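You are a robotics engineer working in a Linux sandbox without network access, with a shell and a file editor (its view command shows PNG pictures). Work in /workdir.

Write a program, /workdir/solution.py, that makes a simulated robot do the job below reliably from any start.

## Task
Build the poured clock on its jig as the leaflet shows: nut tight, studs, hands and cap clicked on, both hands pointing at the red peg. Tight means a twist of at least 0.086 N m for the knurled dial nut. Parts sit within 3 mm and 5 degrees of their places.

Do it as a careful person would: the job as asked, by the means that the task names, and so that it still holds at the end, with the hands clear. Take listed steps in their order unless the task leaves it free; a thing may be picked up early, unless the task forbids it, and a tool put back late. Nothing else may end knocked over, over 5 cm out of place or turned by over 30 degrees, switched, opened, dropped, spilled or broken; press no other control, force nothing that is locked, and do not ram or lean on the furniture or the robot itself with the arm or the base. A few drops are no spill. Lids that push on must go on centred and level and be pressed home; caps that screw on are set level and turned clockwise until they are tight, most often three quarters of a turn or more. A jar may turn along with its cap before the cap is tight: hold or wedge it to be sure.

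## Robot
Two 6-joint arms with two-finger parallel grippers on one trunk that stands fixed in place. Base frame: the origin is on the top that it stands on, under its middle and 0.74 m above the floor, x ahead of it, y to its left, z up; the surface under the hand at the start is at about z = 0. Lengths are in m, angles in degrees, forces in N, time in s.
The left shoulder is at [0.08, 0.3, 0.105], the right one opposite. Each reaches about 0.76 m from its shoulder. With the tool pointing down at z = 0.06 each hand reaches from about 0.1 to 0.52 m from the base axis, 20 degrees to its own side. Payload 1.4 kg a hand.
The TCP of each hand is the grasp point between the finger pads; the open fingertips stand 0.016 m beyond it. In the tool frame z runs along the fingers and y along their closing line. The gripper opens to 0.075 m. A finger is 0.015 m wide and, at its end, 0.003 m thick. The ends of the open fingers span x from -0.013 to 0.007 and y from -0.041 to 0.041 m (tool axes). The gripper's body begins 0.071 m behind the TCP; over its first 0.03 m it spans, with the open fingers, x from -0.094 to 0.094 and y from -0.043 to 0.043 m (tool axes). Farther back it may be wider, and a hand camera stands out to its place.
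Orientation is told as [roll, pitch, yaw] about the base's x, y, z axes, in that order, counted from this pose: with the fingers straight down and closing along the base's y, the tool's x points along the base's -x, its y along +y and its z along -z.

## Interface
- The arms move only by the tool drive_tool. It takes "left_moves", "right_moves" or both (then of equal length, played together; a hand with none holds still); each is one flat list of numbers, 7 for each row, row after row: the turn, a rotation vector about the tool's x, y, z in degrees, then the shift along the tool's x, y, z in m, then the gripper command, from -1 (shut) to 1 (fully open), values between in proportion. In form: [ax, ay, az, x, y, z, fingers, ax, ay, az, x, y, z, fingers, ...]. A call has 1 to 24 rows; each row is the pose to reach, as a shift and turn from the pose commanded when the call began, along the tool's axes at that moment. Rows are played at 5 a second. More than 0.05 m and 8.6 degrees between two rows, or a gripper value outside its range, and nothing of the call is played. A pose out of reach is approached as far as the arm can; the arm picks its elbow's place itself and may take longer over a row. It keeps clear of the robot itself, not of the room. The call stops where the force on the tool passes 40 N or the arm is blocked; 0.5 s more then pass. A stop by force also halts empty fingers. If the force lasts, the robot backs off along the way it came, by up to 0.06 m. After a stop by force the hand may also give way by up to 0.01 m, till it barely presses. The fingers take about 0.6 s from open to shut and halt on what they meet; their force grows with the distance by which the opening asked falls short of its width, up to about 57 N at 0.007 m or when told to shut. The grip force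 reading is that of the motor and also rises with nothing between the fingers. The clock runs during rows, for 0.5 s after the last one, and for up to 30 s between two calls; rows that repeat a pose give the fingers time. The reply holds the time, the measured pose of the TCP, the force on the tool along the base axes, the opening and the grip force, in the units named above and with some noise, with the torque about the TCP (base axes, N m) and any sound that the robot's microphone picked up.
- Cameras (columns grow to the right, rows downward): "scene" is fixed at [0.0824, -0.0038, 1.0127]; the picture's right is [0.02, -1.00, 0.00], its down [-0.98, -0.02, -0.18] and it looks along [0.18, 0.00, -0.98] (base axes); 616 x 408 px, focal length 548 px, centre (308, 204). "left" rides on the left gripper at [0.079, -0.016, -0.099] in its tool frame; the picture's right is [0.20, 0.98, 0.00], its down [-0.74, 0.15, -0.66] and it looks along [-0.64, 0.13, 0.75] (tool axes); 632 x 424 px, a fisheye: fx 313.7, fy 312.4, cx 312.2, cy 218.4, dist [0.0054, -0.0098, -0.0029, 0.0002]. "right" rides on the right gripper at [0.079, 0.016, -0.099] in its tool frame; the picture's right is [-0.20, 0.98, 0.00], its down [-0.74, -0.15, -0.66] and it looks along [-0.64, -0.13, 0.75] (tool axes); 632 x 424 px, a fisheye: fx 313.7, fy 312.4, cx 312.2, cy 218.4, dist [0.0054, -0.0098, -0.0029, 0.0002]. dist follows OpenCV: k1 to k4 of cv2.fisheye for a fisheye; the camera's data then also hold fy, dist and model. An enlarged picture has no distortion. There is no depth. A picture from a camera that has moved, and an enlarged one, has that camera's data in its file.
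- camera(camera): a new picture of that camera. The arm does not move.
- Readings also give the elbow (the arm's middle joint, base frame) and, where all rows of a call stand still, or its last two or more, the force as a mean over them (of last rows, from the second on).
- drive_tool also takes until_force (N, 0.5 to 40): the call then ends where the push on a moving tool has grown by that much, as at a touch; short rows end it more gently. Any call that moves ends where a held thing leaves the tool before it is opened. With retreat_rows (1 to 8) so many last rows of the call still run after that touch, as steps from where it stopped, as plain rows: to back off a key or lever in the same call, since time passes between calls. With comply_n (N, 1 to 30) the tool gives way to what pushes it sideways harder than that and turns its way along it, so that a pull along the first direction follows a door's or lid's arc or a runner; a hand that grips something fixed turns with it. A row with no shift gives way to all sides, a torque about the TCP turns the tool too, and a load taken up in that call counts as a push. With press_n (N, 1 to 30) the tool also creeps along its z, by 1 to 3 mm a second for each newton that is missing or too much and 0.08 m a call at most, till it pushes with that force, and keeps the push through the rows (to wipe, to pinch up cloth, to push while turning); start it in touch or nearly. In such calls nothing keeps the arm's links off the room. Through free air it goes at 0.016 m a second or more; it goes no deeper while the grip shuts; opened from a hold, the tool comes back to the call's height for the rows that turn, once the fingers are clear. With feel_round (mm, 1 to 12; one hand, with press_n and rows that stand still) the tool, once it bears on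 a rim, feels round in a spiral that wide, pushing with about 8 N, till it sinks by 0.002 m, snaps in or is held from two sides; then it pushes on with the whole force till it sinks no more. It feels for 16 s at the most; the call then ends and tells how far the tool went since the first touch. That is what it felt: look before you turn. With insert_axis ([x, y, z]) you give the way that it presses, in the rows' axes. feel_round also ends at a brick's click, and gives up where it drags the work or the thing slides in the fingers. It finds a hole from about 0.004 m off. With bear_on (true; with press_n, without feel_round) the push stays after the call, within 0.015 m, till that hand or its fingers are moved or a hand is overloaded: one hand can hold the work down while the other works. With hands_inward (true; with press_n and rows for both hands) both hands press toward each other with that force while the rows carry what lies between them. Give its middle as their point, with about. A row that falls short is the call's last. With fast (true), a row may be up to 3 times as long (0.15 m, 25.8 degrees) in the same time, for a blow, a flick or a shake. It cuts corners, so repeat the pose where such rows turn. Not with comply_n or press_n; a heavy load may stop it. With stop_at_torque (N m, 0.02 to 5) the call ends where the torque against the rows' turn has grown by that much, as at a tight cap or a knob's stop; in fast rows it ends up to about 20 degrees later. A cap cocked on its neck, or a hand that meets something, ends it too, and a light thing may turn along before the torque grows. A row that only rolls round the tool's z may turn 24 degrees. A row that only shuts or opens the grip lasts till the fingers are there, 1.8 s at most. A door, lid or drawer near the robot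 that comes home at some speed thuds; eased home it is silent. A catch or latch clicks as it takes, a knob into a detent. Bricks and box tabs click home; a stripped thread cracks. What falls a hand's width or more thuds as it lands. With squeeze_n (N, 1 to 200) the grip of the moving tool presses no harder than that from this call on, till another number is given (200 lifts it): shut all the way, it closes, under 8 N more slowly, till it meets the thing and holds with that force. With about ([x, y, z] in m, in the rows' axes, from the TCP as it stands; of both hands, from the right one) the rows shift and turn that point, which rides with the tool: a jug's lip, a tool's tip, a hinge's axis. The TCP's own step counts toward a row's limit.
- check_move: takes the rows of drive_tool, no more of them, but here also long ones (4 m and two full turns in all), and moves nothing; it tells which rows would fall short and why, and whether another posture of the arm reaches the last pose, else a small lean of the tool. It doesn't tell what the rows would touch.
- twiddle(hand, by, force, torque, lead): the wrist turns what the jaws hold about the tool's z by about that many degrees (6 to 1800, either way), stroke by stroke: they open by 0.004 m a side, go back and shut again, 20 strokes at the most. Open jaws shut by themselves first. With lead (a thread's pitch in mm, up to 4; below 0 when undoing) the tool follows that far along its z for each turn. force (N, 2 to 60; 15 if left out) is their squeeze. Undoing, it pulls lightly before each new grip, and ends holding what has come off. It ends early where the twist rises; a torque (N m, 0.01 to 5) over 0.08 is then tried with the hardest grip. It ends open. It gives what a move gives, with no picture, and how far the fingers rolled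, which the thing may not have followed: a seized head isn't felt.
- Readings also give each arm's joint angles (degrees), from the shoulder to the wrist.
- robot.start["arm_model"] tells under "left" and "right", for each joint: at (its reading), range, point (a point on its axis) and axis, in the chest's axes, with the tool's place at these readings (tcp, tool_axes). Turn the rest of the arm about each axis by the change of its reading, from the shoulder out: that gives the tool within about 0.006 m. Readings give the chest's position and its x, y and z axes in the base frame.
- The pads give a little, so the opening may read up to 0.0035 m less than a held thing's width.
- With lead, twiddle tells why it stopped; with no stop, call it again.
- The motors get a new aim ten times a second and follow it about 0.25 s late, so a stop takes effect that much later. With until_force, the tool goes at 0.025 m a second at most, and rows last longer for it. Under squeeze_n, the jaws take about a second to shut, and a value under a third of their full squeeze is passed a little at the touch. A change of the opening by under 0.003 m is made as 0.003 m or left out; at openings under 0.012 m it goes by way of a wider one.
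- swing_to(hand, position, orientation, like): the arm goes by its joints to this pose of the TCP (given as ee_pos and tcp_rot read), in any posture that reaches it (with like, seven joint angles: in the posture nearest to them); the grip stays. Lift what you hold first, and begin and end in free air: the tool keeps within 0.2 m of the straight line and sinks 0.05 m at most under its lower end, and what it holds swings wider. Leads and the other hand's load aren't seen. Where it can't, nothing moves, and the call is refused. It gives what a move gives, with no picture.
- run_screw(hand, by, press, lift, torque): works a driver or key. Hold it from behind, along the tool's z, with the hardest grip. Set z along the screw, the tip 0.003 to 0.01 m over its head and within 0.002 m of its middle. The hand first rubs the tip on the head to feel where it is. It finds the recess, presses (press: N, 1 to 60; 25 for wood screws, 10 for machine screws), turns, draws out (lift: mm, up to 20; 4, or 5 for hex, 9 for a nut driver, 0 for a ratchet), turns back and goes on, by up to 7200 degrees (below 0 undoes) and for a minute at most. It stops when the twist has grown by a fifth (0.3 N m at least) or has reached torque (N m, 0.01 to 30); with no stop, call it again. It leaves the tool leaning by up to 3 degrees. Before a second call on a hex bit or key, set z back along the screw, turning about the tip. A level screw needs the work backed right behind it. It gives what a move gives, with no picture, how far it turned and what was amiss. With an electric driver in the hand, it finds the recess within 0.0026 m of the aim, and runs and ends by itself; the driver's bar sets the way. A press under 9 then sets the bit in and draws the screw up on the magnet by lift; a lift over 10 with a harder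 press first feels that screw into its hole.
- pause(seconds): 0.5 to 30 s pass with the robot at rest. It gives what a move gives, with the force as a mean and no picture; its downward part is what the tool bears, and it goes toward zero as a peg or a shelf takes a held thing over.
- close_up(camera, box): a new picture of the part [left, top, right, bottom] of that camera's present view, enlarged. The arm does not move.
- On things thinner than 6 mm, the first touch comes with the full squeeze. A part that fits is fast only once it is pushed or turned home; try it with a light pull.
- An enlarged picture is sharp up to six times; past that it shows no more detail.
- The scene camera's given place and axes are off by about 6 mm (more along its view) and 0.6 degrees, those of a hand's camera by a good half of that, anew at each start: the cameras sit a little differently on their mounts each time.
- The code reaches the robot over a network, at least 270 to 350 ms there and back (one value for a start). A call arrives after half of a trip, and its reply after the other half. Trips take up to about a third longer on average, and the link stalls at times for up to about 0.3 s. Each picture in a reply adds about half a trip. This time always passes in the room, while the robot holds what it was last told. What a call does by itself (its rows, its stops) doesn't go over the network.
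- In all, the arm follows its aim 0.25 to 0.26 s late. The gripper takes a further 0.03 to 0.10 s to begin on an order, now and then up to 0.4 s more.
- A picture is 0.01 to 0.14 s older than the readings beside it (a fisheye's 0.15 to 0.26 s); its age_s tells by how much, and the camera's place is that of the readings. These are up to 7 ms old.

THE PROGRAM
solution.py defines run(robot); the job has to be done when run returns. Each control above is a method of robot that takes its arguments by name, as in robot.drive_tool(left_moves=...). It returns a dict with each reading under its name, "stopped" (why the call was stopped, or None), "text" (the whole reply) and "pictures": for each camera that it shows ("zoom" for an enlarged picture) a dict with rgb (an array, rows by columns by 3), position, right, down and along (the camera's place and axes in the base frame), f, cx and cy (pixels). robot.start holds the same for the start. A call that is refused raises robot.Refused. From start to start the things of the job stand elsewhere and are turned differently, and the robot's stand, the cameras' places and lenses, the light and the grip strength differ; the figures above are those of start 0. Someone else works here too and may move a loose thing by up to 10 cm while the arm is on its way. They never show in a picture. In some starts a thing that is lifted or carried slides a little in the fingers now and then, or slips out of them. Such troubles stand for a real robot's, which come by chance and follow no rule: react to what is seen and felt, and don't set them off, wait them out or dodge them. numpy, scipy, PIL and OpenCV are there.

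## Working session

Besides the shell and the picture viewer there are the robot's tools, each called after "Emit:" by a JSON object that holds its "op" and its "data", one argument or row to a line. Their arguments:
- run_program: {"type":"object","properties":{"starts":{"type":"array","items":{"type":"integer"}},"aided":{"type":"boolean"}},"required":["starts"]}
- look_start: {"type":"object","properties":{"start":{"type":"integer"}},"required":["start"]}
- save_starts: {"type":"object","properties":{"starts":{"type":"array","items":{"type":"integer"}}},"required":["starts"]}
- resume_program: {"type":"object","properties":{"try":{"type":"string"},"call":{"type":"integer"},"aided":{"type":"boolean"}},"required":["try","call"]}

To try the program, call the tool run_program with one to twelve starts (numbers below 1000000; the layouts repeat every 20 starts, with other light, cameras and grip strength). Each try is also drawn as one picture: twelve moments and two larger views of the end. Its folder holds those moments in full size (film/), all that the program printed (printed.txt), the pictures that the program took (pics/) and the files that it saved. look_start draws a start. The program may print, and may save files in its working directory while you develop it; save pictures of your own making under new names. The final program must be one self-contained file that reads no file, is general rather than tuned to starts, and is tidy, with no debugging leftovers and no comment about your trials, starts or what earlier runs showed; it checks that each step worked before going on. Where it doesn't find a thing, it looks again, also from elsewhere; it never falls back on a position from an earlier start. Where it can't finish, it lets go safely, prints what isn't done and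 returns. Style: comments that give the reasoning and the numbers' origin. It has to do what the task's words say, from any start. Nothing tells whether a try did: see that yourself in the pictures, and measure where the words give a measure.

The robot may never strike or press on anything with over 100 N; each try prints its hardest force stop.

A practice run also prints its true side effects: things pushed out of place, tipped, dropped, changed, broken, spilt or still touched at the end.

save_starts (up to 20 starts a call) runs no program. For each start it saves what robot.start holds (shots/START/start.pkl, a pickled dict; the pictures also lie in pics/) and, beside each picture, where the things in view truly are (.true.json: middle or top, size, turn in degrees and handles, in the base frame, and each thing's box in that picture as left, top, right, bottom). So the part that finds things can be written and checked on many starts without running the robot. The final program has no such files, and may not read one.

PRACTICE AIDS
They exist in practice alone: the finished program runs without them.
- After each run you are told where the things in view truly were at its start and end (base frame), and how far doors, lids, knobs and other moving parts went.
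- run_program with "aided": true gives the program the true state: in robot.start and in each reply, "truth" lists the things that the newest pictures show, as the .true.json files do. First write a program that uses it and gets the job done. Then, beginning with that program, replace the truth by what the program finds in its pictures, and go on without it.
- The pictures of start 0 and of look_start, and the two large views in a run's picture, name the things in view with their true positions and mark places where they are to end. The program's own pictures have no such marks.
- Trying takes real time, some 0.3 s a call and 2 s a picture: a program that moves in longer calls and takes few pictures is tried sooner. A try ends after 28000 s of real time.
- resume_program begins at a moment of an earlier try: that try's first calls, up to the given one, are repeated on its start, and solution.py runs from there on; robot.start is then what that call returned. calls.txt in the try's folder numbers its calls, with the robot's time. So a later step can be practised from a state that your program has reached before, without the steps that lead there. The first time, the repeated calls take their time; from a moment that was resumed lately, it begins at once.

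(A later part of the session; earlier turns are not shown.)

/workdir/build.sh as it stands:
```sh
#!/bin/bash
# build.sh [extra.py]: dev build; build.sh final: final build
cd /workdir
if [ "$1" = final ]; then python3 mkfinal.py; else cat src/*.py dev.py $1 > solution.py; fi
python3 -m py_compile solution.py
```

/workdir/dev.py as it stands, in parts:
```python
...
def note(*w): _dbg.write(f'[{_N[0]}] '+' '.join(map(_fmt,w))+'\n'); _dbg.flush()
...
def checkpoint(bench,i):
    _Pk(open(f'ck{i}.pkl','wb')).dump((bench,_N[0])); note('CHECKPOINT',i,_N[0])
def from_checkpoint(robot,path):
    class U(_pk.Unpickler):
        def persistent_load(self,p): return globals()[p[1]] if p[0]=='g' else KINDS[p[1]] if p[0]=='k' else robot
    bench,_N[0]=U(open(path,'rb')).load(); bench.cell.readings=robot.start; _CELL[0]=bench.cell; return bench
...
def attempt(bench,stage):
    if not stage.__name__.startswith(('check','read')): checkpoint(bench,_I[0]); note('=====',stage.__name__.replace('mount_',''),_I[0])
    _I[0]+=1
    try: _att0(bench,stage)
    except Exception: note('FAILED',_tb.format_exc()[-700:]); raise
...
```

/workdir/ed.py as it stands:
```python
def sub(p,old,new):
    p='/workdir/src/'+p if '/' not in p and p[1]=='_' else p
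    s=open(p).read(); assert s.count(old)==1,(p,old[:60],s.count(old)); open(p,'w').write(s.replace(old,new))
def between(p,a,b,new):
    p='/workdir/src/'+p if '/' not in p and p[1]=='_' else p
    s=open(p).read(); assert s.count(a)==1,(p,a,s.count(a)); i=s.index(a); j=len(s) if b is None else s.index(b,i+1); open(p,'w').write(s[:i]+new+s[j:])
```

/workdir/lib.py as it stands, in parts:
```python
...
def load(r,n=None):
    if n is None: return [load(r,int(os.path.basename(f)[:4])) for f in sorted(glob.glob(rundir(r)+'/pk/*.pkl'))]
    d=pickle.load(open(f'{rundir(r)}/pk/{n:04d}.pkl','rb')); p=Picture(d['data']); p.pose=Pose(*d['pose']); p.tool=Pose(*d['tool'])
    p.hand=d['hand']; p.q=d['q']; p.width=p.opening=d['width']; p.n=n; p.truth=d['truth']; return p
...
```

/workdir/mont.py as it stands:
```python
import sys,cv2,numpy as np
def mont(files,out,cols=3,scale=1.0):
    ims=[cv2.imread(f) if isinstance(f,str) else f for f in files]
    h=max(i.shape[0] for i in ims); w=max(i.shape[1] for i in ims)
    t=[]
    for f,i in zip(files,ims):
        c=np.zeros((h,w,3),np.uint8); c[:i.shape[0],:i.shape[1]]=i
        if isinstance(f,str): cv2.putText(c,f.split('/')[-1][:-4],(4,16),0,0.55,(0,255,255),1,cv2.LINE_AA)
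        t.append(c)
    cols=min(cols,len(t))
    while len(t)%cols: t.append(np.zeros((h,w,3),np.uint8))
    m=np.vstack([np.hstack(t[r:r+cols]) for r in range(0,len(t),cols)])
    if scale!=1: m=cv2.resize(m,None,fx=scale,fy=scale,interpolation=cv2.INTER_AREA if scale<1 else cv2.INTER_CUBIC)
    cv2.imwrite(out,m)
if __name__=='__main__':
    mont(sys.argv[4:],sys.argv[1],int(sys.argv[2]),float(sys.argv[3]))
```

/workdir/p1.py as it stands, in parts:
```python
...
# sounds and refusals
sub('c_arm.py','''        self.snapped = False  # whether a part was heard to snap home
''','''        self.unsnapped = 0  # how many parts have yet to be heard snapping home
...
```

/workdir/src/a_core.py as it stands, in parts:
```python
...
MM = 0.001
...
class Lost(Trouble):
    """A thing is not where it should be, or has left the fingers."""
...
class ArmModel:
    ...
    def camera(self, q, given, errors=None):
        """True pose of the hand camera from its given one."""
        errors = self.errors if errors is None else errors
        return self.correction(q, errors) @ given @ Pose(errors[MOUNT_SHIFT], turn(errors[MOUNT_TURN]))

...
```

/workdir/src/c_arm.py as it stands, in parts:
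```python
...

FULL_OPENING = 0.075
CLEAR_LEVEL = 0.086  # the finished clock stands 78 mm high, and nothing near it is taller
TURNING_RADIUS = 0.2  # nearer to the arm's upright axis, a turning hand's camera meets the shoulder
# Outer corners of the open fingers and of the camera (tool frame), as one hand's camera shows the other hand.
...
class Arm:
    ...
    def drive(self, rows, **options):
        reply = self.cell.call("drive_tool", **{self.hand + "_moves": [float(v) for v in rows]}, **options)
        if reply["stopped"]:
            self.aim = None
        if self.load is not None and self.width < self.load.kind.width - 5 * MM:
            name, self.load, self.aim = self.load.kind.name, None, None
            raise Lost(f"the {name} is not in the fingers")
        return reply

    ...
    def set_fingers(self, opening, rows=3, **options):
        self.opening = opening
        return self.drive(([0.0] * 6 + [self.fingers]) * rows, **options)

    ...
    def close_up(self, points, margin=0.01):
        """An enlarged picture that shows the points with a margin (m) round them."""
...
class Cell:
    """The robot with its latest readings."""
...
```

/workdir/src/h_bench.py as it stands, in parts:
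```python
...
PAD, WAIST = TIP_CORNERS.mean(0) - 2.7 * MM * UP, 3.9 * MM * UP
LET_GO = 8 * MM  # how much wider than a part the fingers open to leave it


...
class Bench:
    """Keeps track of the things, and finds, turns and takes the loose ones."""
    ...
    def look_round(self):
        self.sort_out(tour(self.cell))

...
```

```bash
cd /workdir && python3 mont.py v/a.png 3 0.62 runs/056_start76/pics/{110,115,120,122,216,303}_zoom.png; cat dev.py; cat x.py; cat lib.py | head -60; cat full.py
```

```text
# development hooks, appended after the sources
import pickle as _pk, time as _time, os as _os, re as _re
np.set_printoptions(precision=1,suppress=True,linewidth=200)
_dbg=open('dbg.txt','a'); _N=[0]; _CELL=[None]; _P=[0]
def _fmt(w):
    return f'{w:.2f}' if isinstance(w,float) else str(w)
def note(*w): _dbg.write(f'[{_N[0]}] '+' '.join(map(_fmt,w))+'\n'); _dbg.flush()
_call=Cell.call
_log=open('calls.log','a')
def _logged(self,name,**k):
    _CELL[0]=self; t=_time.time(); r=_call(self,name,**k); _N[0]+=1
    if 'truth' in r and r['truth']: self.truth=r['truth']
    o={a:b for a,b in k.items() if not a.endswith('_moves')}
    hs=[h for h in HANDS if h+'_moves' in k or k.get('hand')==h]
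    s=f"{_N[0]} {name} {o} "
    for h in hs:
        a=self.arms[h]; m=k.get(h+'_moves')
        s+=f"{h[0]} rows={len(m)//7 if m else 0} last={np.array(m[-7:])*[1,1,1,1e3,1e3,1e3,1] if m else ''} -> p={a.pose.p*1000} z={a.pose.R[:,2]*57.3} F={a.reading('wrist_force')} T={a.reading('ft_torque')} w={a.width*1000:.1f} gf={a.reading('finger_force')} "
    extra=[l for l in r['text'].split('\n') if not _re.match(r'(left|right|chest|clock)[_ :]|taken|[\d.]+ times',l)]
    _log.write(s+f"t={r.get('clock')} wall={_time.time()-t:.1f} stopped={r['stopped']} {extra if extra else ''}\n"); _log.flush()
    return r
Cell.call=_logged
_placed0=Arm._placed
def _placed1(self,data):
    p=_placed0(self,data); p.n=_N[0]; p.width=self.width
    _os.makedirs('pk',exist_ok=True); _pk.dump(dict(data=data,pose=(p.pose.p,p.pose.R),tool=(p.tool.p,p.tool.R),hand=p.hand,q=p.q,width=p.width,truth=getattr(self.cell,'truth',None)),open(f'pk/{_N[0]:04d}.pkl','wb'))
    return p
Arm._placed=_placed1
def _ov(e,shape,P,hidden_by):
    p=e.picture
    if hasattr(p,'n'):
        p.ov=getattr(p,'ov',[])+[e.outline(shape,P,hidden_by)[1]]; _pk.dump(p.ov[-4:],open(f'pk/{p.n:04d}.ov','wb'))
_fit0=fit
def fit(e,shape,poses,reach,spread,hidden_by=()):
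    sc,P=_fit0(e,shape,poses,reach,spread,hidden_by); _ov(e,shape,P,hidden_by); return sc,P
_ch0=Bench.check_hold
def _ch(self,arm,edges=None,hidden_by=()):
    edges=edges or self.look(arm,[arm.load],4*MM); _ch0(self,arm,edges,hidden_by); _ov(edges,arm.load.shape,arm.load.pose,hidden_by)
Bench.check_hold=_ch
import io as _io, types as _ty, traceback as _tb
class _Pk(_pk.Pickler):
    def persistent_id(self,o):
        if isinstance(o,(Shape,Kind)):
            for k,v in globals().items():
                if v is o and k.isupper(): return ('g',k)
            if isinstance(o,Kind): return ('k',o.name)
        if isinstance(o,type) and globals().get(o.__name__) is o: return ('g',o.__name__)
        if o is _CELL[0].robot: return ('r',)
def checkpoint(bench,i):
    _Pk(open(f'ck{i}.pkl','wb')).dump((bench,_N[0])); note('CHECKPOINT',i,_N[0])
def from_checkpoint(robot,path):
    class U(_pk.Unpickler):
        def persistent_load(self,p): return globals()[p[1]] if p[0]=='g' else KINDS[p[1]] if p[0]=='k' else robot
    bench,_N[0]=U(open(path,'rb')).load(); bench.cell.readings=robot.start; _CELL[0]=bench.cell; return bench
STAGES=[s for step in STEPS for s in step[1:]]; _I=[0]
_att0=attempt
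def attempt(bench,stage):
    if not stage.__name__.startswith(('check','read')): checkpoint(bench,_I[0]); note('=====',stage.__name__.replace('mount_',''),_I[0])
    _I[0]+=1
    try: _att0(bench,stage)
    except Exception: note('FAILED',_tb.format_exc()[-700:]); raise
def dev_run(robot,ck=None,first=0,last=99):
    bench=from_checkpoint(robot,f'/workdir/runs/{ck}/ck{first}.pkl'); _I[0]=first
    for s in STAGES[first:last]: attempt(bench,s)
    stand_clear(bench.cell); note('ALL DONE')
_run0=run
def run(robot):
    _run0(robot); note('ALL DONE' if _I[0]==len(STAGES) else 'END')
def _ps(P):
    lean=np.degrees(np.arctan2(P.R[:,2]@np.cross(P.R[:,1],UP),-P.R[2,2]))
    return f'({P.p[0]*1000:.0f},{P.p[1]*1000:.0f},{P.p[2]*1000:.0f} y{bearing(np.cross(P.R[:,1],UP)):.0f} l{lean:.0f})'
Pose.__str__=_ps
def multi(robot,cases,look=False):
    """cases: (run, first, last); the one whose checkpoint time matches the clock is resumed"""
    for name,first,last in cases:
        d=f'/workdir/runs/{name}'; n=int(_re.search(rf'CHECKPOINT {first} (\d+)',open(d+'/dbg.txt').read())[1])
        t=[float(l.split()[1]) for l in open(d+'/calls.txt') if l.split()[0]==str(n)][0]
        if abs(t-robot.start['clock'])<2: break
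    b=from_checkpoint(robot,f'{d}/ck{first}.pkl'); _I[0]=first
    b.__dict__.setdefault('stand',None); b.cell.roofs=b.mounted('face')
    if look: b.look_round()
    for s in STAGES[first:last]: attempt(b,s)
    stand_clear(b.cell); note('ALL DONE')
DROP={}; _tr0=Arm.travel
def _tr(self,target,opening=None,shake=0.0):
    name=self.load and self.load.kind.name
    if DROP.get(name):
        part=DROP[name].pop(0); r=self.route(target); mid=r[2].toward(r[-4],part)
        self.go(*r[:3],mid.toward(r[2],0.02/max(length(mid.p-r[2].p),0.02))); self.load=None
        self.go(mid.toward(r[-4],0.3),opening=self.width+0.006); note('DROPPED',name,mid.p*1000); raise Lost('dropped')
    return _tr0(self,target,opening,shake)
Arm.travel=_tr
def run(robot):
    DROP.update({'face':[0.25,0.9] if robot.start['clock']<500 else [0.6,0.5]})
    try: multi(robot,[('045_start53',2,3),('045_start70',2,3),('045_start69',2,3)])
    except Trouble as t: note('TROUBLE',t)
import glob,pickle,sys,os
exec(''.join(open(f).read() for f in sorted(glob.glob('/workdir/src/*.py'))))
np.set_printoptions(precision=2,suppress=True,linewidth=200)
def note(*w): print(*[f'{x:.2f}' if isinstance(x,float) else x for x in w])
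from mont import mont
def rundir(r=None):
    return sorted(glob.glob('/workdir/runs/*' if r is None else f'/workdir/runs/{r}' if '_' in str(r) else f'/workdir/runs/{int(r):03d}_*'))[-1]
def load(r,n=None):
    if n is None: return [load(r,int(os.path.basename(f)[:4])) for f in sorted(glob.glob(rundir(r)+'/pk/*.pkl'))]
    d=pickle.load(open(f'{rundir(r)}/pk/{n:04d}.pkl','rb')); p=Picture(d['data']); p.pose=Pose(*d['pose']); p.tool=Pose(*d['tool'])
    p.hand=d['hand']; p.q=d['q']; p.width=p.opening=d['width']; p.n=n; p.truth=d['truth']; return p
def bgr(p,gamma=1,label=True):
    im=(255*(p.rgb[:,:,::-1]/255.)**gamma).astype(np.uint8).copy()
    if label and hasattr(p,'n'): cv2.putText(im,str(p.n),(5,22),0,0.8,(0,255,255),2)
    return im
def dots(im,uv,col=(0,255,0),r=1):
    for u in np.reshape(uv,(-1,2)):
        if np.all(np.abs(u)<5000): cv2.circle(im,tuple(int(round(x*16)) for x in u),int(r*16),col,-1,cv2.LINE_AA,4)
    return im
def overlay(p,items,gamma=1,im=None):
    im=bgr(p,gamma) if im is None else im; e=Edges(p)
    for it in items: dots(im,e.outline(*it)[1])
    return im
class FakeRobot:
    def __init__(s,n=6): s.start=pickle.load(open(f'/workdir/shots/{n}/start.pkl','rb'))
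def survey_of(n):
    d=pickle.load(open(f'/workdir/sv/{n}.pkl','rb')); out=[]
    for k,(p_,R_) in d['poses'].items():
        e=pickle.load(open(f"{d['dir']}/pk/{k:04d}.pkl",'rb')); p=Picture(e['data']); p.pose=Pose(p_,R_); p.hand=e['hand']; p.q=e['q']; p.n=k; p.opening=e['width']
        p.tool=Pose(*e['tool']); p.tool=p.pose@Pose(*e['pose']).inv()@p.tool; out.append(p)
    return out
```

View /workdir/v/a.png

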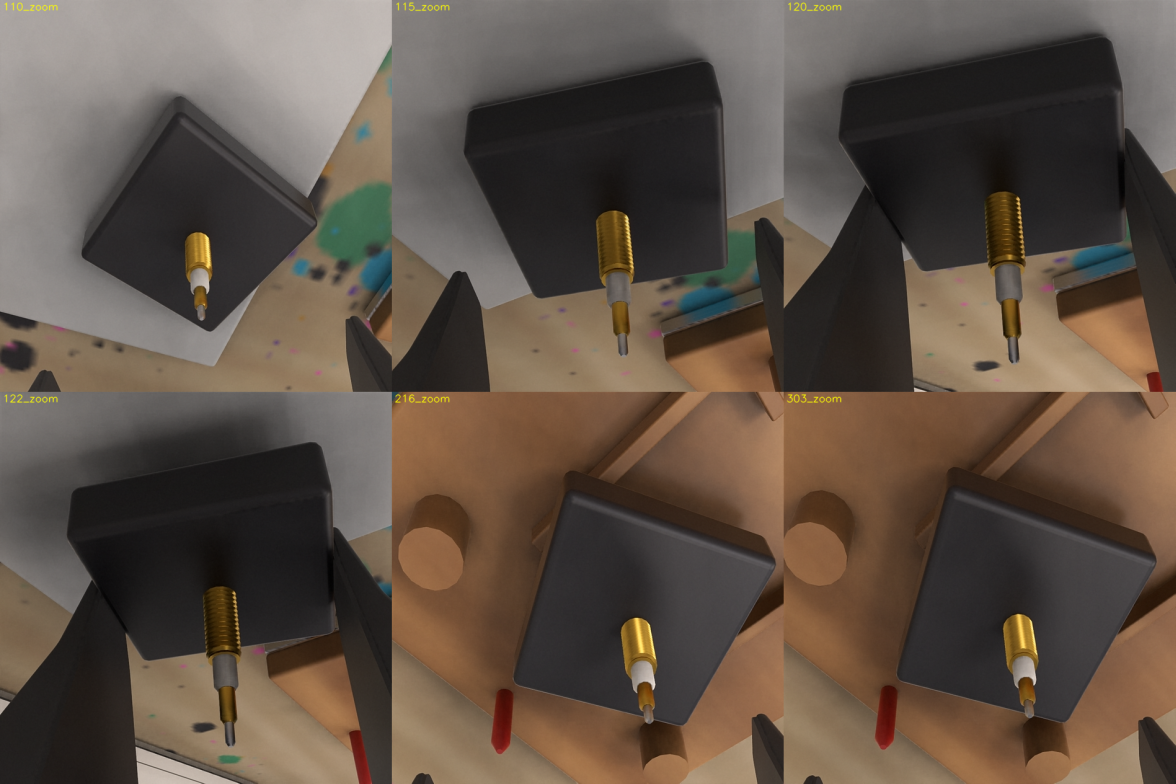

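```bash
cd /workdir && cp -r src src_bak_056 && cat > x.py <<'E'
def run(robot):
    cell=Cell(robot); b=Bench(cell)
    try: attempt(b,mount_movement)
    except Trouble as t: note('TROUBLE',t); checkpoint(b,99)
E
./build.sh x.py; grep -n "note(" src/*.py | cut -c1-150
```

```text
src/a_core.py:41:def note(*words):
src/b_calib.py:157:    note("bundle", count, len(track), "table", int((on_table > 0).sum()), "play rms", state[2 * k:].reshape(-1, 6).std(0),
src/f_survey.py:39:    note("bundle miss", miss)
src/f_survey.py:54:        note(hand, "fix", score, arm.fix.p * 1000, arm.bias * 1000)
src/g_find.py:206:            note("   free", kind.name, score, free_score, free.p * 1000, bearing(free.R[:, 0]), tilt_of(free))
src/g_find.py:233:                note("  seen", kind.name, score, thing.pose.p * 1000, bearing(thing.pose.R[:, 0]), tilt_of(thing.pose))
src/h_bench.py:159:        note("plan", thing.kind.name, float(least), *((best[0], best[1] * 1000, best[3]) if best else ()))
src/h_bench.py:201:        note("follow", kind.name, *[f[0] for f in fits], (now.pose.p - before.p) * 1000)
src/h_bench.py:265:        note("spot", thing.kind.name, score, pose.p * 1000, tilt_of(pose), (pose.p - thing.pose.p) * 1000)
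src/h_bench.py:298:        note("posture", thing.kind.name, *scores, pose.p * 1000, tilt_of(pose), (pose.p - thing.pose.p) * 1000, evidence)
src/h_bench.py:301:            note("NOTE free posture", *free[1:3], free[3].p * 1000, tilt_of(free[3]), free[0])
src/h_bench.py:351:        note("hold", thing.kind.name, score, frame.T @ (pose.p - before.p) * 1000, frame.T @ turn_of(pose.R @ before.R.T))
src/h_bench.py:363:                note("NOTE slid", thing.kind.name, score, frame.T @ (pose.p - before.p) * 1000, frame.T @ turn_of(pose.R @ before.R
src/h_bench.py:381:        note("miss", (arm.pose.p - grip.p) * 1000)
src/h_bench.py:386:        note("width", arm.width * 1000)
src/h_bench.py:468:        note("set down", (arm.pose.p - end.p) * 1000, arm.reading("wrist_force"))
src/i_steps.py:22:        note("line up", score, seat.p * 1000, (goal.p - arm.pose.p) * 1000, turn_of(goal.R @ arm.pose.R.T))
src/i_steps.py:46:    note("sink", height * 1000, (arm.pose.p - goal.p) * 1000, arm.reading("wrist_force"))
src/i_steps.py:49:        note("  circled nudge", (arm.pose.p - goal.p) * 1000, arm.reading("wrist_force"))
src/i_steps.py:56:            note("  circled " + seek.__name__, height * 1000, (arm.pose.p - goal.p) * 1000, arm.reading("wrist_force"))
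src/i_steps.py:63:    note("laid", (arm.pose.p - goal.p) * 1000, arm.reading("wrist_force"))
src/i_steps.py:74:        note("face flat", face.pose.p * 1000, tilt_of(face.pose), (face.pose @ [PEG_RADIUS * MM, 0, 0])[2] * 1000)
src/i_steps.py:90:    note("pressed", depth * 1000, arm.reading("wrist_force"), (arm.pose.p - goal.p) * 1000, int(not bench.cell.unsnapped))
src/i_steps.py:101:        note("blade off by", error)
src/i_steps.py:199:    note("nut", score, nut_score, shaft.p * 1000, (nut.pose.p - shaft.p) * 1000)
src/i_steps.py:218:    note("strokes", arm.hand, lean, yaws[0], yaws[-1])
src/i_steps.py:232:        note("stroke", angle, twist, bool(stopped), arm.width * 1000)
src/i_steps.py:277:        note("dial", thing.kind.name, score, thing.pose.p * 1000, bearing(thing.pose.R[:, 0]))
src/i_steps.py:306:        note("hand off by", float(error), bench.cell.unsnapped)
src/i_steps.py:341:            note("LOST", error)
```

Emit:
{"op": "run_program", "data": {
  "starts": [76],
  "aided": false
}}

```text
start 76: the program ran to its end; ended at 319 s after 104 calls; force stops 0; side effects: none; picture: runs/057_start76/film.png
truly, at the start (base frame, m): clock jig middle [0.262, 0.047, 0.023], turned -90.0 degrees; clock movement middle [0.328, -0.11, 0.036], turned 161.0 degrees; rubber washer middle [0.264, -0.204, 0.018], turned -92.0 degrees; poured clock face middle [0.235, 0.306, 0.034], turned -97.0 degrees; knurled dial nut middle [0.205, -0.287, 0.013], turned -92.0 degrees; hour stud middle [0.248, -0.111, 0.016], turned 135.0 degrees; hour stud middle [0.232, -0.151, 0.016], turned 82.0 degrees; hour stud middle [0.204, -0.191, 0.02], turned -92.0 degrees; hour stud middle [0.196, -0.263, 0.016], turned 179.0 degrees; short hour hand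 middle [0.348, -0.208, 0.02], turned -92.0 degrees; long minute hand middle [0.332, -0.262, 0.02], turned -92.0 degrees; centre cap middle [0.267, -0.278, 0.014], turned 25.0 degrees; pair of blue shorts middle [0.533, -0.384, 0.034], its own corners (two of the hem, then the upper outer ends) [[0.579, -0.394, 0.001], [0.57, -0.265, 0.001], [0.466, -0.266, 0.006], [0.44, -0.414, 0.002]], the middle of its top edge [0.513, -0.308, 0.001], 18% lying open; clock parts board middle [0.284, -0.205, 0.011], turned -92.0 degrees; clock face board middle [0.235, 0.306, 0.016], turned -97.0 degrees; purple t-shirt middle [0.518, 0.447, 0.035], its own corners (two of the hem, then the upper outer ends) [[0.599, 0.442, 0.002], [0.523, 0.424, 0.001], [0.502, 0.545, 0.001], [0.579, 0.374, 0.003]], the middle of its top edge [0.426, 0.5, 0.002], 17% lying open
truly, at the end (base frame, m): clock jig middle [0.262, 0.047, 0.023], turned -90.0 degrees; clock movement middle [0.261, 0.047, 0.045], turned 180.0 degrees; poured clock face middle [0.235, 0.306, 0.034], turned -97.0 degrees; hour stud middle [0.248, -0.111, 0.016], turned 135.0 degrees; hour stud middle [0.232, -0.151, 0.016], turned 82.0 degrees; hour stud middle [0.204, -0.191, 0.02], turned -92.0 degrees; short hour hand middle [0.348, -0.208, 0.02], turned -92.0 degrees; clock face board middle [0.235, 0.306, 0.016], turned -97.0 degrees; clock parts board middle [0.284, -0.205, 0.011], turned -92.0 degrees; clock leaflet middle [0.542, 0.082, 0.133], turned -82.0 degrees; purple t-shirt middle [0.518, 0.447, 0.035], its own corners (two of the hem, then the upper outer ends) [[0.599, 0.442, 0.002], [0.523, 0.424, 0.001], [0.502, 0.545, 0.001], [0.579, 0.374, 0.003]], the middle of its top edge [0.426, 0.5, 0.002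], 17% lying open
```

```bash
cd /workdir && cat > x.py <<'E'
def run(robot):
    b=from_checkpoint(robot,'/workdir/runs/057_start76/ck0.pkl')
    for a in b.cell.arms.values(): a.aim=None
    b.look_round(); checkpoint(b,50)
    try: attempt(b,mount_movement)
    except Trouble as t: note('TROUBLE',t); checkpoint(b,99)
E
./build.sh x.py; cat runs/057_start76/dbg.txt | cut -c1-130 | tail -32
```

```text
[80]   seen hour hand 1.39 [ 327.5 -206.5   16. ] -2.44 0.00
[80]   seen hour hand 0.38 [ 370.9 -203.5    9. ] -175.85 0.00
[80]   seen nut 1.39 [ 204.  -286.1    9. ] 0.00 0.00
[80]   seen nut 0.69 [ 303.6 -259.8   16. ] 0.00 0.00
[80]   seen nut 0.58 [ 332.4 -202.3    9. ] 0.00 0.00
[80]   seen stud 1.16 [ 203.1 -190.1   17.5] 0.00 0.00
[80]   seen stud 1.16 [ 230.7 -150.2   13.6] 0.00 0.00
[80]   seen stud 0.91 [ 194.4 -262.2   13.6] 0.00 0.00
[80]   seen stud 0.82 [ 247.1 -108.9   13.6] 0.00 0.00
[80]   seen stud 0.61 [318.7 193.8   4.6] 0.00 0.00
[80]   seen stud 0.57 [424.6 270.5   4.6] 0.00 0.00
[80]   seen stud 0.48 [ 185.3 -121.7   13.6] 0.00 0.00
[80]   seen stud 0.47 [ 184.6 -136.8   13.6] 0.00 0.00
[80]   seen stud 0.39 [ 177.8 -324.4   13.6] 0.00 0.00
[80]   seen cap 1.61 [ 265.3 -276.8    9. ] 0.00 0.00
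[80]   seen cap 0.63 [448.3 384.5   0. ] 0.00 0.00
[80]   seen cap 0.46 [  88.2 -310.6    0. ] 0.00 0.00
[80]   seen cap 0.41 [439.4 378.5   0. ] 0.00 0.00
[80] CHECKPOINT 0 80
[80] ===== movement 0
[83] spot movement 0.88 [ 327.8 -109.3    9. ] 0.00 [0.4 0.2 0. ]
[85] plan movement 0.73 (327,-112,30 y71 l16) 68.00 (262,45,39 y90 l16)
[88] spot movement 0.90 [ 327.  -109.1    9. ] 0.00 [-0.8  0.2 -0. ]
[90] miss [-0.5 -0.2  0.5]
[91] width 55.30
[92] spot movement 0.82 [ 327.  -108.6    9. ] 0.00 [0.2 0.5 0. ]
[94] hold movement 0.84 [ 0.2 -0.  -0.2] [ 0.2  0.2 -0. ]
[97] hold movement 0.73 [0. 0. 0.] [ 0.1 -0.   0.3]
[97] line up 0.75 [260.   47.7  18. ] [ -1.1  -0.1 -14.5] [-0.1 -0.2 -0.4]
[99] sink 4.00 [-0.2  0.3  0.3] [-0.2 -2.  -0.8]
[100] laid [0.6 0.1 0.2] [-2.1 -1.6 -0.4]
[104] spot movement 0.85 [260.3  48.2  18. ] 0.00 [0.4 0.5 0. ]
```

Emit:
{"op": "resume_program", "data": {
  "try": "056_start76",
  "call": 96,
  "aided": false
}}

```text
start 76: the program ran to its end; ended at 619 s after 100 calls; force stops 0; side effects: none; picture: runs/058_start76/film.png
truly, at the start (base frame, m): clock jig middle [0.262, 0.047, 0.023], turned -90.0 degrees; clock movement middle [0.328, -0.11, 0.036], turned 161.0 degrees; rubber washer middle [0.264, -0.204, 0.018], turned -92.0 degrees; poured clock face middle [0.235, 0.306, 0.034], turned -97.0 degrees; knurled dial nut middle [0.205, -0.287, 0.013], turned -92.0 degrees; hour stud middle [0.248, -0.111, 0.016], turned 135.0 degrees; hour stud middle [0.232, -0.151, 0.016], turned 82.0 degrees; hour stud middle [0.204, -0.191, 0.02], turned -92.0 degrees; hour stud middle [0.196, -0.263, 0.016], turned 179.0 degrees; short hour hand middle [0.348, -0.208, 0.02], turned -92.0 degrees; long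 minute hand middle [0.332, -0.262, 0.02], turned -92.0 degrees; centre cap middle [0.267, -0.278, 0.014], turned 25.0 degrees; pair of blue shorts middle [0.533, -0.384, 0.034], its own corners (two of the hem, then the upper outer ends) [[0.579, -0.394, 0.001], [0.57, -0.265, 0.001], [0.466, -0.266, 0.006], [0.44, -0.414, 0.002]], the middle of its top edge [0.513, -0.308, 0.001], 18% lying open; clock parts board middle [0.284, -0.205, 0.011], turned -92.0 degrees; clock face board middle [0.235, 0.306, 0.016], turned -97.0 degrees; purple t-shirt middle [0.518, 0.447, 0.035], its own corners (two of the hem, then the upper outer ends) [[0.599, 0.442, 0.002], [0.523, 0.424, 0.001], [0.502, 0.545, 0.001], [0.579, 0.374, 0.003]], the middle of its top edge [0.426, 0.5, 0.002], 17% lying open
truly, at the end (base frame, m): clock jig middle [0.262, 0.047, 0.023], turned -90.0 degrees; clock movement middle [0.262, 0.047, 0.045], turned 180.0 degrees; poured clock face middle [0.235, 0.306, 0.034], turned -97.0 degrees; hour stud middle [0.248, -0.111, 0.016], turned 135.0 degrees; hour stud middle [0.232, -0.151, 0.016], turned 82.0 degrees; hour stud middle [0.204, -0.191, 0.02], turned -92.0 degrees; short hour hand middle [0.348, -0.208, 0.02], turned -92.0 degrees; clock face board middle [0.235, 0.306, 0.016], turned -97.0 degrees; clock parts board middle [0.284, -0.205, 0.011], turned -92.0 degrees; clock leaflet middle [0.542, 0.082, 0.133], turned -82.0 degrees; purple t-shirt middle [0.518, 0.447, 0.035], its own corners (two of the hem, then the upper outer ends) [[0.599, 0.442, 0.002], [0.523, 0.424, 0.001], [0.502, 0.545, 0.001], [0.579, 0.374, 0.003]], the middle of its top edge [0.426, 0.5, 0.002], 17% lying open
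```

```bash
cd /workdir && grep -v "seen \(stud\|cap\|nut\|hour\|minute\|washer\|face\|board\)\|free face" runs/058_start76/dbg.txt | cut -c1-140
```

```text
[158]   seen jig 1.03 [261.7  47.4   0. ] -0.12 0.00
[158] follow jig 0.53 0.53 [-0.1 -0.2  0. ]
[158] follow board 0.68 0.68 [-0.1  0.3  0. ]
[158]   seen movement 0.89 [262.8  47.8  18. ] 0.26 0.00
[158]   seen movement 0.48 [ 71.5 299.    6.3] 81.44 10.71
[158]   seen movement 0.35 [  68.6 -281.3    0.4] 39.50 3.45
[158] CHECKPOINT 50 158
[158] CHECKPOINT 0 158
[158] ===== movement 0
[161] spot movement 0.83 [262.1  48.8  18. ] 0.00 [-0.8  0.9  0. ]
[162] plan movement 0.67 (262,46,39 y90 l16) 68.00 (262,45,39 y90 l16)
[165] spot movement 0.84 [261.5  48.   18. ] 0.00 [-0.5 -0.7 -0. ]
[167] miss [0.3 0.3 0.8]
[168] width 55.30
[169] spot movement 0.80 [261.   48.3  18. ] 0.00 [-0.   0.3  0. ]
[171] hold movement 0.78 [ 0.2 -0.   0.1] [-0.  -0.3 -0.2]
[173] hold movement 0.73 [ 0.3  0.1 -0.1] [0.2 0.3 0.4]
[173] line up 0.76 [260.8  47.3  18. ] [ -1.   -0.6 -14.3] [ 0.2 -0.5 -0.5]
[175] sink 4.00 [-0.1 -0.4  1. ] [ 0.4 -0.4  0.9]
[176] laid [-0.1  0.7  0.3] [0.2 0.3 1.5]
[180] spot movement 0.85 [260.3  49.   18. ] 0.00 [-0.6  1.7  0. ]
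```

```bash
cd /workdir && ls runs/058_start76/film runs/056_start76/film | head -40 | tr '\n' ' '; head -3 runs/058_start76/calls.log | cut -c1-300; head -5 runs/058_start76/calls.txt; sed -n '/^9[3-7] /p' runs/057_start76/calls.log | cut -c1-260
cat > x.py <<'E'
def run(robot):
    open('start.txt','w').write(robot.start['text'])
    robot.camera(camera='scene'); robot.close_up(camera='scene',box=[240,120,380,260])
E
./build.sh x.py
```

```text
runs/056_start76/film: 00_0s.png 01_29s.png 02_70s.png 03_102s.png 04_128s.png 05_163s.png 06_245s.png 07_335s.png 08_424s.png 09_533s.png 10_703s.png 11_831s.png  runs/058_start76/film: 00_0s.png 01_29s.png 02_54s.png 03_85s.png 04_114s.png 05_145s.png 06_172s.png 07_245s.png 08_330s.png 09_425s.png 10_504s.png 11_619s.png 81 drive_tool {} r rows=24 last=[  34.5   -5.    83.   283.1  -69.9 -113.8    1. ] -> p=[ 330.2 -250.7  121.6] z=[ 24.3   0.  -51.9] F=[2.5 2.  2.3] T=[-0.   0.1 -0. ] w=75.0 gf=0.0 t=318.9 wall=3.3 stopped=None 
82 drive_tool {} r rows=11 last=[-0.   0.1  0.1  0.6  0.5  0.8  1. ] -> p=[ 331.1 -250.6  121.1] z=[ 24.4   0.  -51.8] F=[-1.7  0.  -1.6] T=[0. 0. 0.] w=75.0 gf=0.1 t=322.1 wall=1.3 stopped=None 
83 camera {'camera': 'right'} t=None wall=1.0 stopped=None 
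1 5.6 s drive_tool
2 6.0 s camera
3 11.9 s drive_tool
4 13.2 s drive_tool
5 13.7 s camera
93 drive_tool {} r rows=4 last=[ -0.1  -0.   -0.1  -4.9  -0.5 -13.8  -1. ] -> p=[ 327.4 -110.6   43. ] z=[  5.1  14.9 -55.1] F=[-0.4  0.7 -3.2] T=[ 0. -0. -0.] w=55.3 gf=27.9 t=292.5 wall=1.5 stopped=None 
94 close_up {'camera': 'right', 'box': [203, 98, 405, 301]} t=None wall=1.1 stopped=None 
95 drive_tool {} r rows=24 last=[  -5.9   -1.3  -17.9 -129.2  115.2   25.1   -1. ] -> p=[261.9  45.3  54.3] z=[  0.1  16.1 -55. ] F=[-0.7 -1.2 -0.5] T=[0. 0. 0.] w=55.3 gf=28.7 t=298.9 wall=4.4 stopped=None 
96 drive_tool {} r rows=4 last=[ 0.   0.1  0.1  0.3  0.2  0.5 -1. ] -> p=[261.   45.2  53.8] z=[  0.1  16.  -55. ] F=[1.3 0.9 0.8] T=[ 0.  0. -0.] w=55.3 gf=28.5 t=300.7 wall=1.4 stopped=None 
97 close_up {'camera': 'right', 'box': [124, 0, 464, 340]} t=None wall=1.1 stopped=None 
```

Emit:
{"op": "resume_program", "data": {
  "try": "056_start76",
  "call": 102,
  "aided": false
}}

```text
start 76: the program ran to its end; ended at 331 s after 2 calls; force stops 0; side effects: none; picture: runs/059_start76/film.png
truly, at the start (base frame, m): clock jig middle [0.262, 0.047, 0.023], turned -90.0 degrees; clock movement middle [0.328, -0.11, 0.036], turned 161.0 degrees; rubber washer middle [0.264, -0.204, 0.018], turned -92.0 degrees; poured clock face middle [0.235, 0.306, 0.034], turned -97.0 degrees; knurled dial nut middle [0.205, -0.287, 0.013], turned -92.0 degrees; hour stud middle [0.248, -0.111, 0.016], turned 135.0 degrees; hour stud middle [0.232, -0.151, 0.016], turned 82.0 degrees; hour stud middle [0.204, -0.191, 0.02], turned -92.0 degrees; hour stud middle [0.196, -0.263, 0.016], turned 179.0 degrees; short hour hand middle [0.348, -0.208, 0.02], turned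 -92.0 degrees; long minute hand middle [0.332, -0.262, 0.02], turned -92.0 degrees; centre cap middle [0.267, -0.278, 0.014], turned 25.0 degrees; pair of blue shorts middle [0.533, -0.384, 0.034], its own corners (two of the hem, then the upper outer ends) [[0.579, -0.394, 0.001], [0.57, -0.265, 0.001], [0.466, -0.266, 0.006], [0.44, -0.414, 0.002]], the middle of its top edge [0.513, -0.308, 0.001], 18% lying open; clock parts board middle [0.284, -0.205, 0.011], turned -92.0 degrees; clock face board middle [0.235, 0.306, 0.016], turned -97.0 degrees; purple t-shirt middle [0.518, 0.447, 0.035], its own corners (two of the hem, then the upper outer ends) [[0.599, 0.442, 0.002], [0.523, 0.424, 0.001], [0.502, 0.545, 0.001], [0.579, 0.374, 0.003]], the middle of its top edge [0.426, 0.5, 0.002], 17% lying open
truly, at the end (base frame, m): clock jig middle [0.262, 0.047, 0.023], turned -90.0 degrees; clock movement middle [0.285, 0.045, 0.053], turned -150.0 degrees; rubber washer middle [0.264, -0.204, 0.018], turned -92.0 degrees; poured clock face middle [0.235, 0.306, 0.034], turned -97.0 degrees; knurled dial nut middle [0.205, -0.287, 0.013], turned -92.0 degrees; hour stud middle [0.248, -0.111, 0.016], turned 135.0 degrees; hour stud middle [0.232, -0.151, 0.016], turned 82.0 degrees; hour stud middle [0.204, -0.191, 0.02], turned -92.0 degrees; hour stud middle [0.196, -0.263, 0.016], turned 179.0 degrees; short hour hand middle [0.348, -0.208, 0.02], turned -92.0 degrees; long minute hand middle [0.332, -0.262, 0.02], turned -92.0 degrees; centre cap middle [0.267, -0.278, 0.014], turned 25.0 degrees; clock parts board middle [0.284, -0.205, 0.011], turned -92.0 degrees; clock face board middle [0.235, 0.306, 0.016], turned -97.0 degrees; pair of blue shorts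 middle [0.533, -0.384, 0.034], its own corners (two of the hem, then the upper outer ends) [[0.579, -0.394, 0.001], [0.57, -0.265, 0.001], [0.466, -0.266, 0.006], [0.44, -0.414, 0.002]], the middle of its top edge [0.513, -0.308, 0.001], 18% lying open; purple t-shirt middle [0.518, 0.447, 0.035], its own corners (two of the hem, then the upper outer ends) [[0.599, 0.442, 0.002], [0.523, 0.424, 0.001], [0.502, 0.545, 0.001], [0.579, 0.374, 0.003]], the middle of its top edge [0.426, 0.5, 0.002], 17% lying open
```

```bash
cd /workdir && cat > x.py <<'E'
def run(robot):
    open('start.txt','w').write(robot.start['text'])
    robot.camera(camera='right')
E
./build.sh x.py
```

```text
(no output)
```

Emit:
{"op": "resume_program", "data": {
  "try": "056_start76",
  "call": 95
}}

```text
start 76: the program ran to its end; ended at 312 s after 1 calls; force stops 0; side effects: ck works is still touched; picture: runs/060_start76/film.png
truly, at the start (base frame, m): clock jig middle [0.262, 0.047, 0.023], turned -90.0 degrees; clock movement middle [0.328, -0.11, 0.036], turned 161.0 degrees; rubber washer middle [0.264, -0.204, 0.018], turned -92.0 degrees; poured clock face middle [0.235, 0.306, 0.034], turned -97.0 degrees; knurled dial nut middle [0.205, -0.287, 0.013], turned -92.0 degrees; hour stud middle [0.248, -0.111, 0.016], turned 135.0 degrees; hour stud middle [0.232, -0.151, 0.016], turned 82.0 degrees; hour stud middle [0.204, -0.191, 0.02], turned -92.0 degrees; hour stud middle [0.196, -0.263, 0.016], turned 179.0 degrees; short hour hand middle [0.348, -0.208, 0.02], turned -92.0 degrees; long minute hand middle [0.332, -0.262, 0.02], turned -92.0 degrees; centre cap middle [0.267, -0.278, 0.014], turned 25.0 degrees; pair of blue shorts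 middle [0.533, -0.384, 0.034], its own corners (two of the hem, then the upper outer ends) [[0.579, -0.394, 0.001], [0.57, -0.265, 0.001], [0.466, -0.266, 0.006], [0.44, -0.414, 0.002]], the middle of its top edge [0.513, -0.308, 0.001], 18% lying open; clock parts board middle [0.284, -0.205, 0.011], turned -92.0 degrees; clock face board middle [0.235, 0.306, 0.016], turned -97.0 degrees; purple t-shirt middle [0.518, 0.447, 0.035], its own corners (two of the hem, then the upper outer ends) [[0.599, 0.442, 0.002], [0.523, 0.424, 0.001], [0.502, 0.545, 0.001], [0.579, 0.374, 0.003]], the middle of its top edge [0.426, 0.5, 0.002], 17% lying open
truly, at the end (base frame, m): clock jig middle [0.262, 0.047, 0.023], turned -90.0 degrees; clock movement middle [0.263, 0.047, 0.045], turned -180.0 degrees; poured clock face middle [0.235, 0.306, 0.034], turned -97.0 degrees; hour stud middle [0.248, -0.111, 0.016], turned 135.0 degrees; hour stud middle [0.232, -0.151, 0.016], turned 82.0 degrees; hour stud middle [0.204, -0.191, 0.02], turned -92.0 degrees; clock face board middle [0.235, 0.306, 0.016], turned -97.0 degrees; clock parts board middle [0.284, -0.205, 0.011], turned -92.0 degrees; clock leaflet middle [0.542, 0.082, 0.133], turned -82.0 degrees; purple t-shirt middle [0.518, 0.447, 0.035], its own corners (two of the hem, then the upper outer ends) [[0.599, 0.442, 0.002], [0.523, 0.424, 0.001], [0.502, 0.545, 0.001], [0.579, 0.374, 0.003]], the middle of its top edge [0.426, 0.5, 0.002], 17% lying open
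```

Emit:
{"op": "resume_program", "data": {
  "try": "056_start76",
  "call": 96
}}

```text
start 76: the program ran to its end; ended at 314 s after 1 calls; force stops 0; side effects: ck works is still touched; picture: runs/061_start76/film.png
truly, at the start (base frame, m): clock jig middle [0.262, 0.047, 0.023], turned -90.0 degrees; clock movement middle [0.328, -0.11, 0.036], turned 161.0 degrees; rubber washer middle [0.264, -0.204, 0.018], turned -92.0 degrees; poured clock face middle [0.235, 0.306, 0.034], turned -97.0 degrees; knurled dial nut middle [0.205, -0.287, 0.013], turned -92.0 degrees; hour stud middle [0.248, -0.111, 0.016], turned 135.0 degrees; hour stud middle [0.232, -0.151, 0.016], turned 82.0 degrees; hour stud middle [0.204, -0.191, 0.02], turned -92.0 degrees; hour stud middle [0.196, -0.263, 0.016], turned 179.0 degrees; short hour hand middle [0.348, -0.208, 0.02], turned -92.0 degrees; long minute hand middle [0.332, -0.262, 0.02], turned -92.0 degrees; centre cap middle [0.267, -0.278, 0.014], turned 25.0 degrees; pair of blue shorts middle [0.533, -0.384, 0.034], its own corners (two of the hem, then the upper outer ends) [[0.579, -0.394, 0.001], [0.57, -0.265, 0.001], [0.466, -0.266, 0.006], [0.44, -0.414, 0.002]], the middle of its top edge [0.513, -0.308, 0.001], 18% lying open; clock parts board middle [0.284, -0.205, 0.011], turned -92.0 degrees; clock face board middle [0.235, 0.306, 0.016], turned -97.0 degrees; purple t-shirt middle [0.518, 0.447, 0.035], its own corners (two of the hem, then the upper outer ends) [[0.599, 0.442, 0.002], [0.523, 0.424, 0.001], [0.502, 0.545, 0.001], [0.579, 0.374, 0.003]], the middle of its top edge [0.426, 0.5, 0.002], 17% lying open
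truly, at the end (base frame, m): clock jig middle [0.262, 0.047, 0.023], turned -90.0 degrees; clock movement middle [0.263, 0.046, 0.092], turned -180.0 degrees; rubber washer middle [0.264, -0.204, 0.018], turned -92.0 degrees; poured clock face middle [0.235, 0.306, 0.034], turned -97.0 degrees; hour stud middle [0.248, -0.111, 0.016], turned 135.0 degrees; hour stud middle [0.232, -0.151, 0.016], turned 82.0 degrees; hour stud middle [0.204, -0.191, 0.02], turned -92.0 degrees; clock face board middle [0.235, 0.306, 0.016], turned -97.0 degrees; clock parts board middle [0.284, -0.205, 0.011], turned -92.0 degrees; clock leaflet middle [0.542, 0.082, 0.133], turned -82.0 degrees; purple t-shirt middle [0.518, 0.447, 0.035], its own corners (two of the hem, then the upper outer ends) [[0.599, 0.442, 0.002], [0.523, 0.424, 0.001], [0.502, 0.545, 0.001], [0.579, 0.374, 0.003]], the middle of its top edge [0.426, 0.5, 0.002], 17% lying open
```

```bash
cd /workdir && for r in 060 061; do grep -v "^left\|^chest\|joint\|elbow" runs/${r}_start76/start.txt | cut -c1-200; echo; ls runs/${r}_start76/pics | grep png | tail -2; done; python3 mont.py v/a.png 2 1 $(ls runs/060_start76/pics/*right.png | tail -1) $(ls runs/061_start76/pics/*right.png | tail -1)
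```

```text
clock: 311.1
right_ee_pos: [0.261, 0.0551, 0.0597]
right_tcp_rot: [-2.3, -19.0, 91.5]
right_wrist_force: [-0.3, 0.6, -0.5]
right_ft_torque: [0.0, 0.01, 0.0]
right_grip_width: 0.0154
right_finger_force: 0.0
stopped in row 15 (right hand): the held thing left the tool; the commanded pose is now the measured one

125_right.png
clock: 312.8
right_ee_pos: [0.259, 0.0541, 0.1065]
right_tcp_rot: [-1.9, -19.0, 91.5]
right_wrist_force: [-0.9, -0.8, -2.9]
right_ft_torque: [0.06, 0.01, 0.02]
right_grip_width: 0.0061
right_finger_force: 50.5

127_right.png
```

View /workdir/v/a.png

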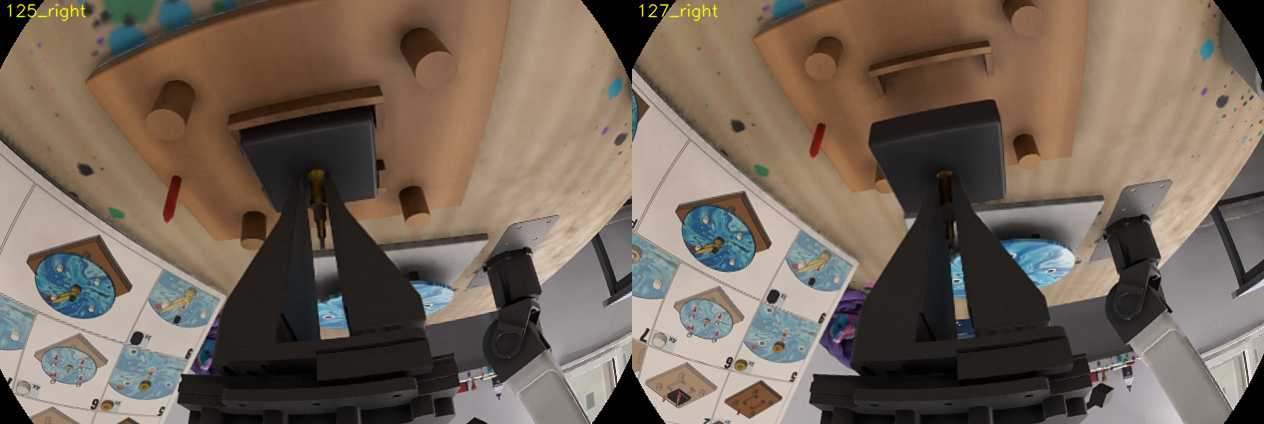

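```bash
cd /workdir && python3 - <<'E'
from ed import *
sub('c_arm.py','''            name, self.load, self.aim = self.load.kind.name, None, None
            raise Lost(f"the {name} is not in the fingers")
''','''            kind, self.load, self.aim = self.load.kind, None, None
            self.set_fingers(kind.width + LET_GO, 4)  # they may have shut on the shaft, and must not lift that
            raise Lost(f"the {kind.name} is not in the fingers")
''')
sub('h_bench.py','''LET_GO = 8 * MM  # how much wider than a part the fingers open to leave it
''','')
sub('c_arm.py','''FULL_OPENING = 0.075
''','''FULL_OPENING = 0.075
LET_GO = 8 * MM  # how much wider than a part the fingers open to leave it
''')
E
cat > x.py <<'E'
def run(robot):
    b=from_checkpoint(robot,'/workdir/runs/057_start76/ck0.pkl')
    for a in b.cell.arms.values(): a.aim=None
    b.look_round(); checkpoint(b,50)
    try: attempt(b,mount_movement)
    except Trouble as t: note('TROUBLE',t); checkpoint(b,99)
E
./build.sh x.py
```

```text
(no output)
```

Emit:
{"op": "resume_program", "data": {
  "try": "056_start76",
  "call": 102
}}

```text
start 76: the program ran to its end; ended at 1320 s after 321 calls; force stops 0; side effects: none; picture: runs/062_start76/film.png
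truly, at the start (base frame, m): clock jig middle [0.262, 0.047, 0.023], turned -90.0 degrees; clock movement middle [0.328, -0.11, 0.036], turned 161.0 degrees; rubber washer middle [0.264, -0.204, 0.018], turned -92.0 degrees; poured clock face middle [0.235, 0.306, 0.034], turned -97.0 degrees; knurled dial nut middle [0.205, -0.287, 0.013], turned -92.0 degrees; hour stud middle [0.248, -0.111, 0.016], turned 135.0 degrees; hour stud middle [0.232, -0.151, 0.016], turned 82.0 degrees; hour stud middle [0.204, -0.191, 0.02], turned -92.0 degrees; hour stud middle [0.196, -0.263, 0.016], turned 179.0 degrees; short hour hand middle [0.348, -0.208, 0.02], turned -92.0 degrees; long minute hand middle [0.332, -0.262, 0.02], turned -92.0 degrees; centre cap middle [0.267, -0.278, 0.014], turned 25.0 degrees; pair of blue shorts middle [0.533, -0.384, 0.034], its own corners (two of the hem, then the upper outer ends) [[0.579, -0.394, 0.001], [0.57, -0.265, 0.001], [0.466, -0.266, 0.006], [0.44, -0.414, 0.002]], the middle of its top edge [0.513, -0.308, 0.001], 18% lying open; clock parts board middle [0.284, -0.205, 0.011], turned -92.0 degrees; clock face board middle [0.235, 0.306, 0.016], turned -97.0 degrees; purple t-shirt middle [0.518, 0.447, 0.035], its own corners (two of the hem, then the upper outer ends) [[0.599, 0.442, 0.002], [0.523, 0.424, 0.001], [0.502, 0.545, 0.001], [0.579, 0.374, 0.003]], the middle of its top edge [0.426, 0.5, 0.002], 17% lying open
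truly, at the end (base frame, m): clock jig middle [0.262, 0.047, 0.023], turned -90.0 degrees; clock movement middle [0.285, 0.045, 0.053], turned -150.0 degrees; rubber washer middle [0.264, -0.204, 0.018], turned -92.0 degrees; poured clock face middle [0.235, 0.306, 0.034], turned -97.0 degrees; knurled dial nut middle [0.205, -0.287, 0.013], turned -92.0 degrees; hour stud middle [0.248, -0.111, 0.016], turned 135.0 degrees; hour stud middle [0.232, -0.151, 0.016], turned 82.0 degrees; hour stud middle [0.204, -0.191, 0.02], turned -92.0 degrees; hour stud middle [0.196, -0.263, 0.016], turned 179.0 degrees; short hour hand middle [0.348, -0.208, 0.02], turned -92.0 degrees; long minute hand middle [0.332, -0.262, 0.02], turned -92.0 degrees; centre cap middle [0.267, -0.278, 0.014], turned 25.0 degrees; clock face board middle [0.235, 0.306, 0.016], turned -97.0 degrees; clock parts board middle [0.284, -0.205, 0.011], turned -92.0 degrees; purple t-shirt middle [0.518, 0.447, 0.035], its own corners (two of the hem, then the upper outer ends) [[0.599, 0.442, 0.002], [0.523, 0.424, 0.001], [0.502, 0.545, 0.001], [0.579, 0.374, 0.003]], the middle of its top edge [0.426, 0.5, 0.002], 17% lying open; pair of blue shorts middle [0.533, -0.384, 0.034], its own corners (two of the hem, then the upper outer ends) [[0.579, -0.394, 0.001], [0.57, -0.265, 0.001], [0.466, -0.266, 0.006], [0.44, -0.414, 0.002]], the middle of its top edge [0.513, -0.308, 0.001], 18% lying open
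```

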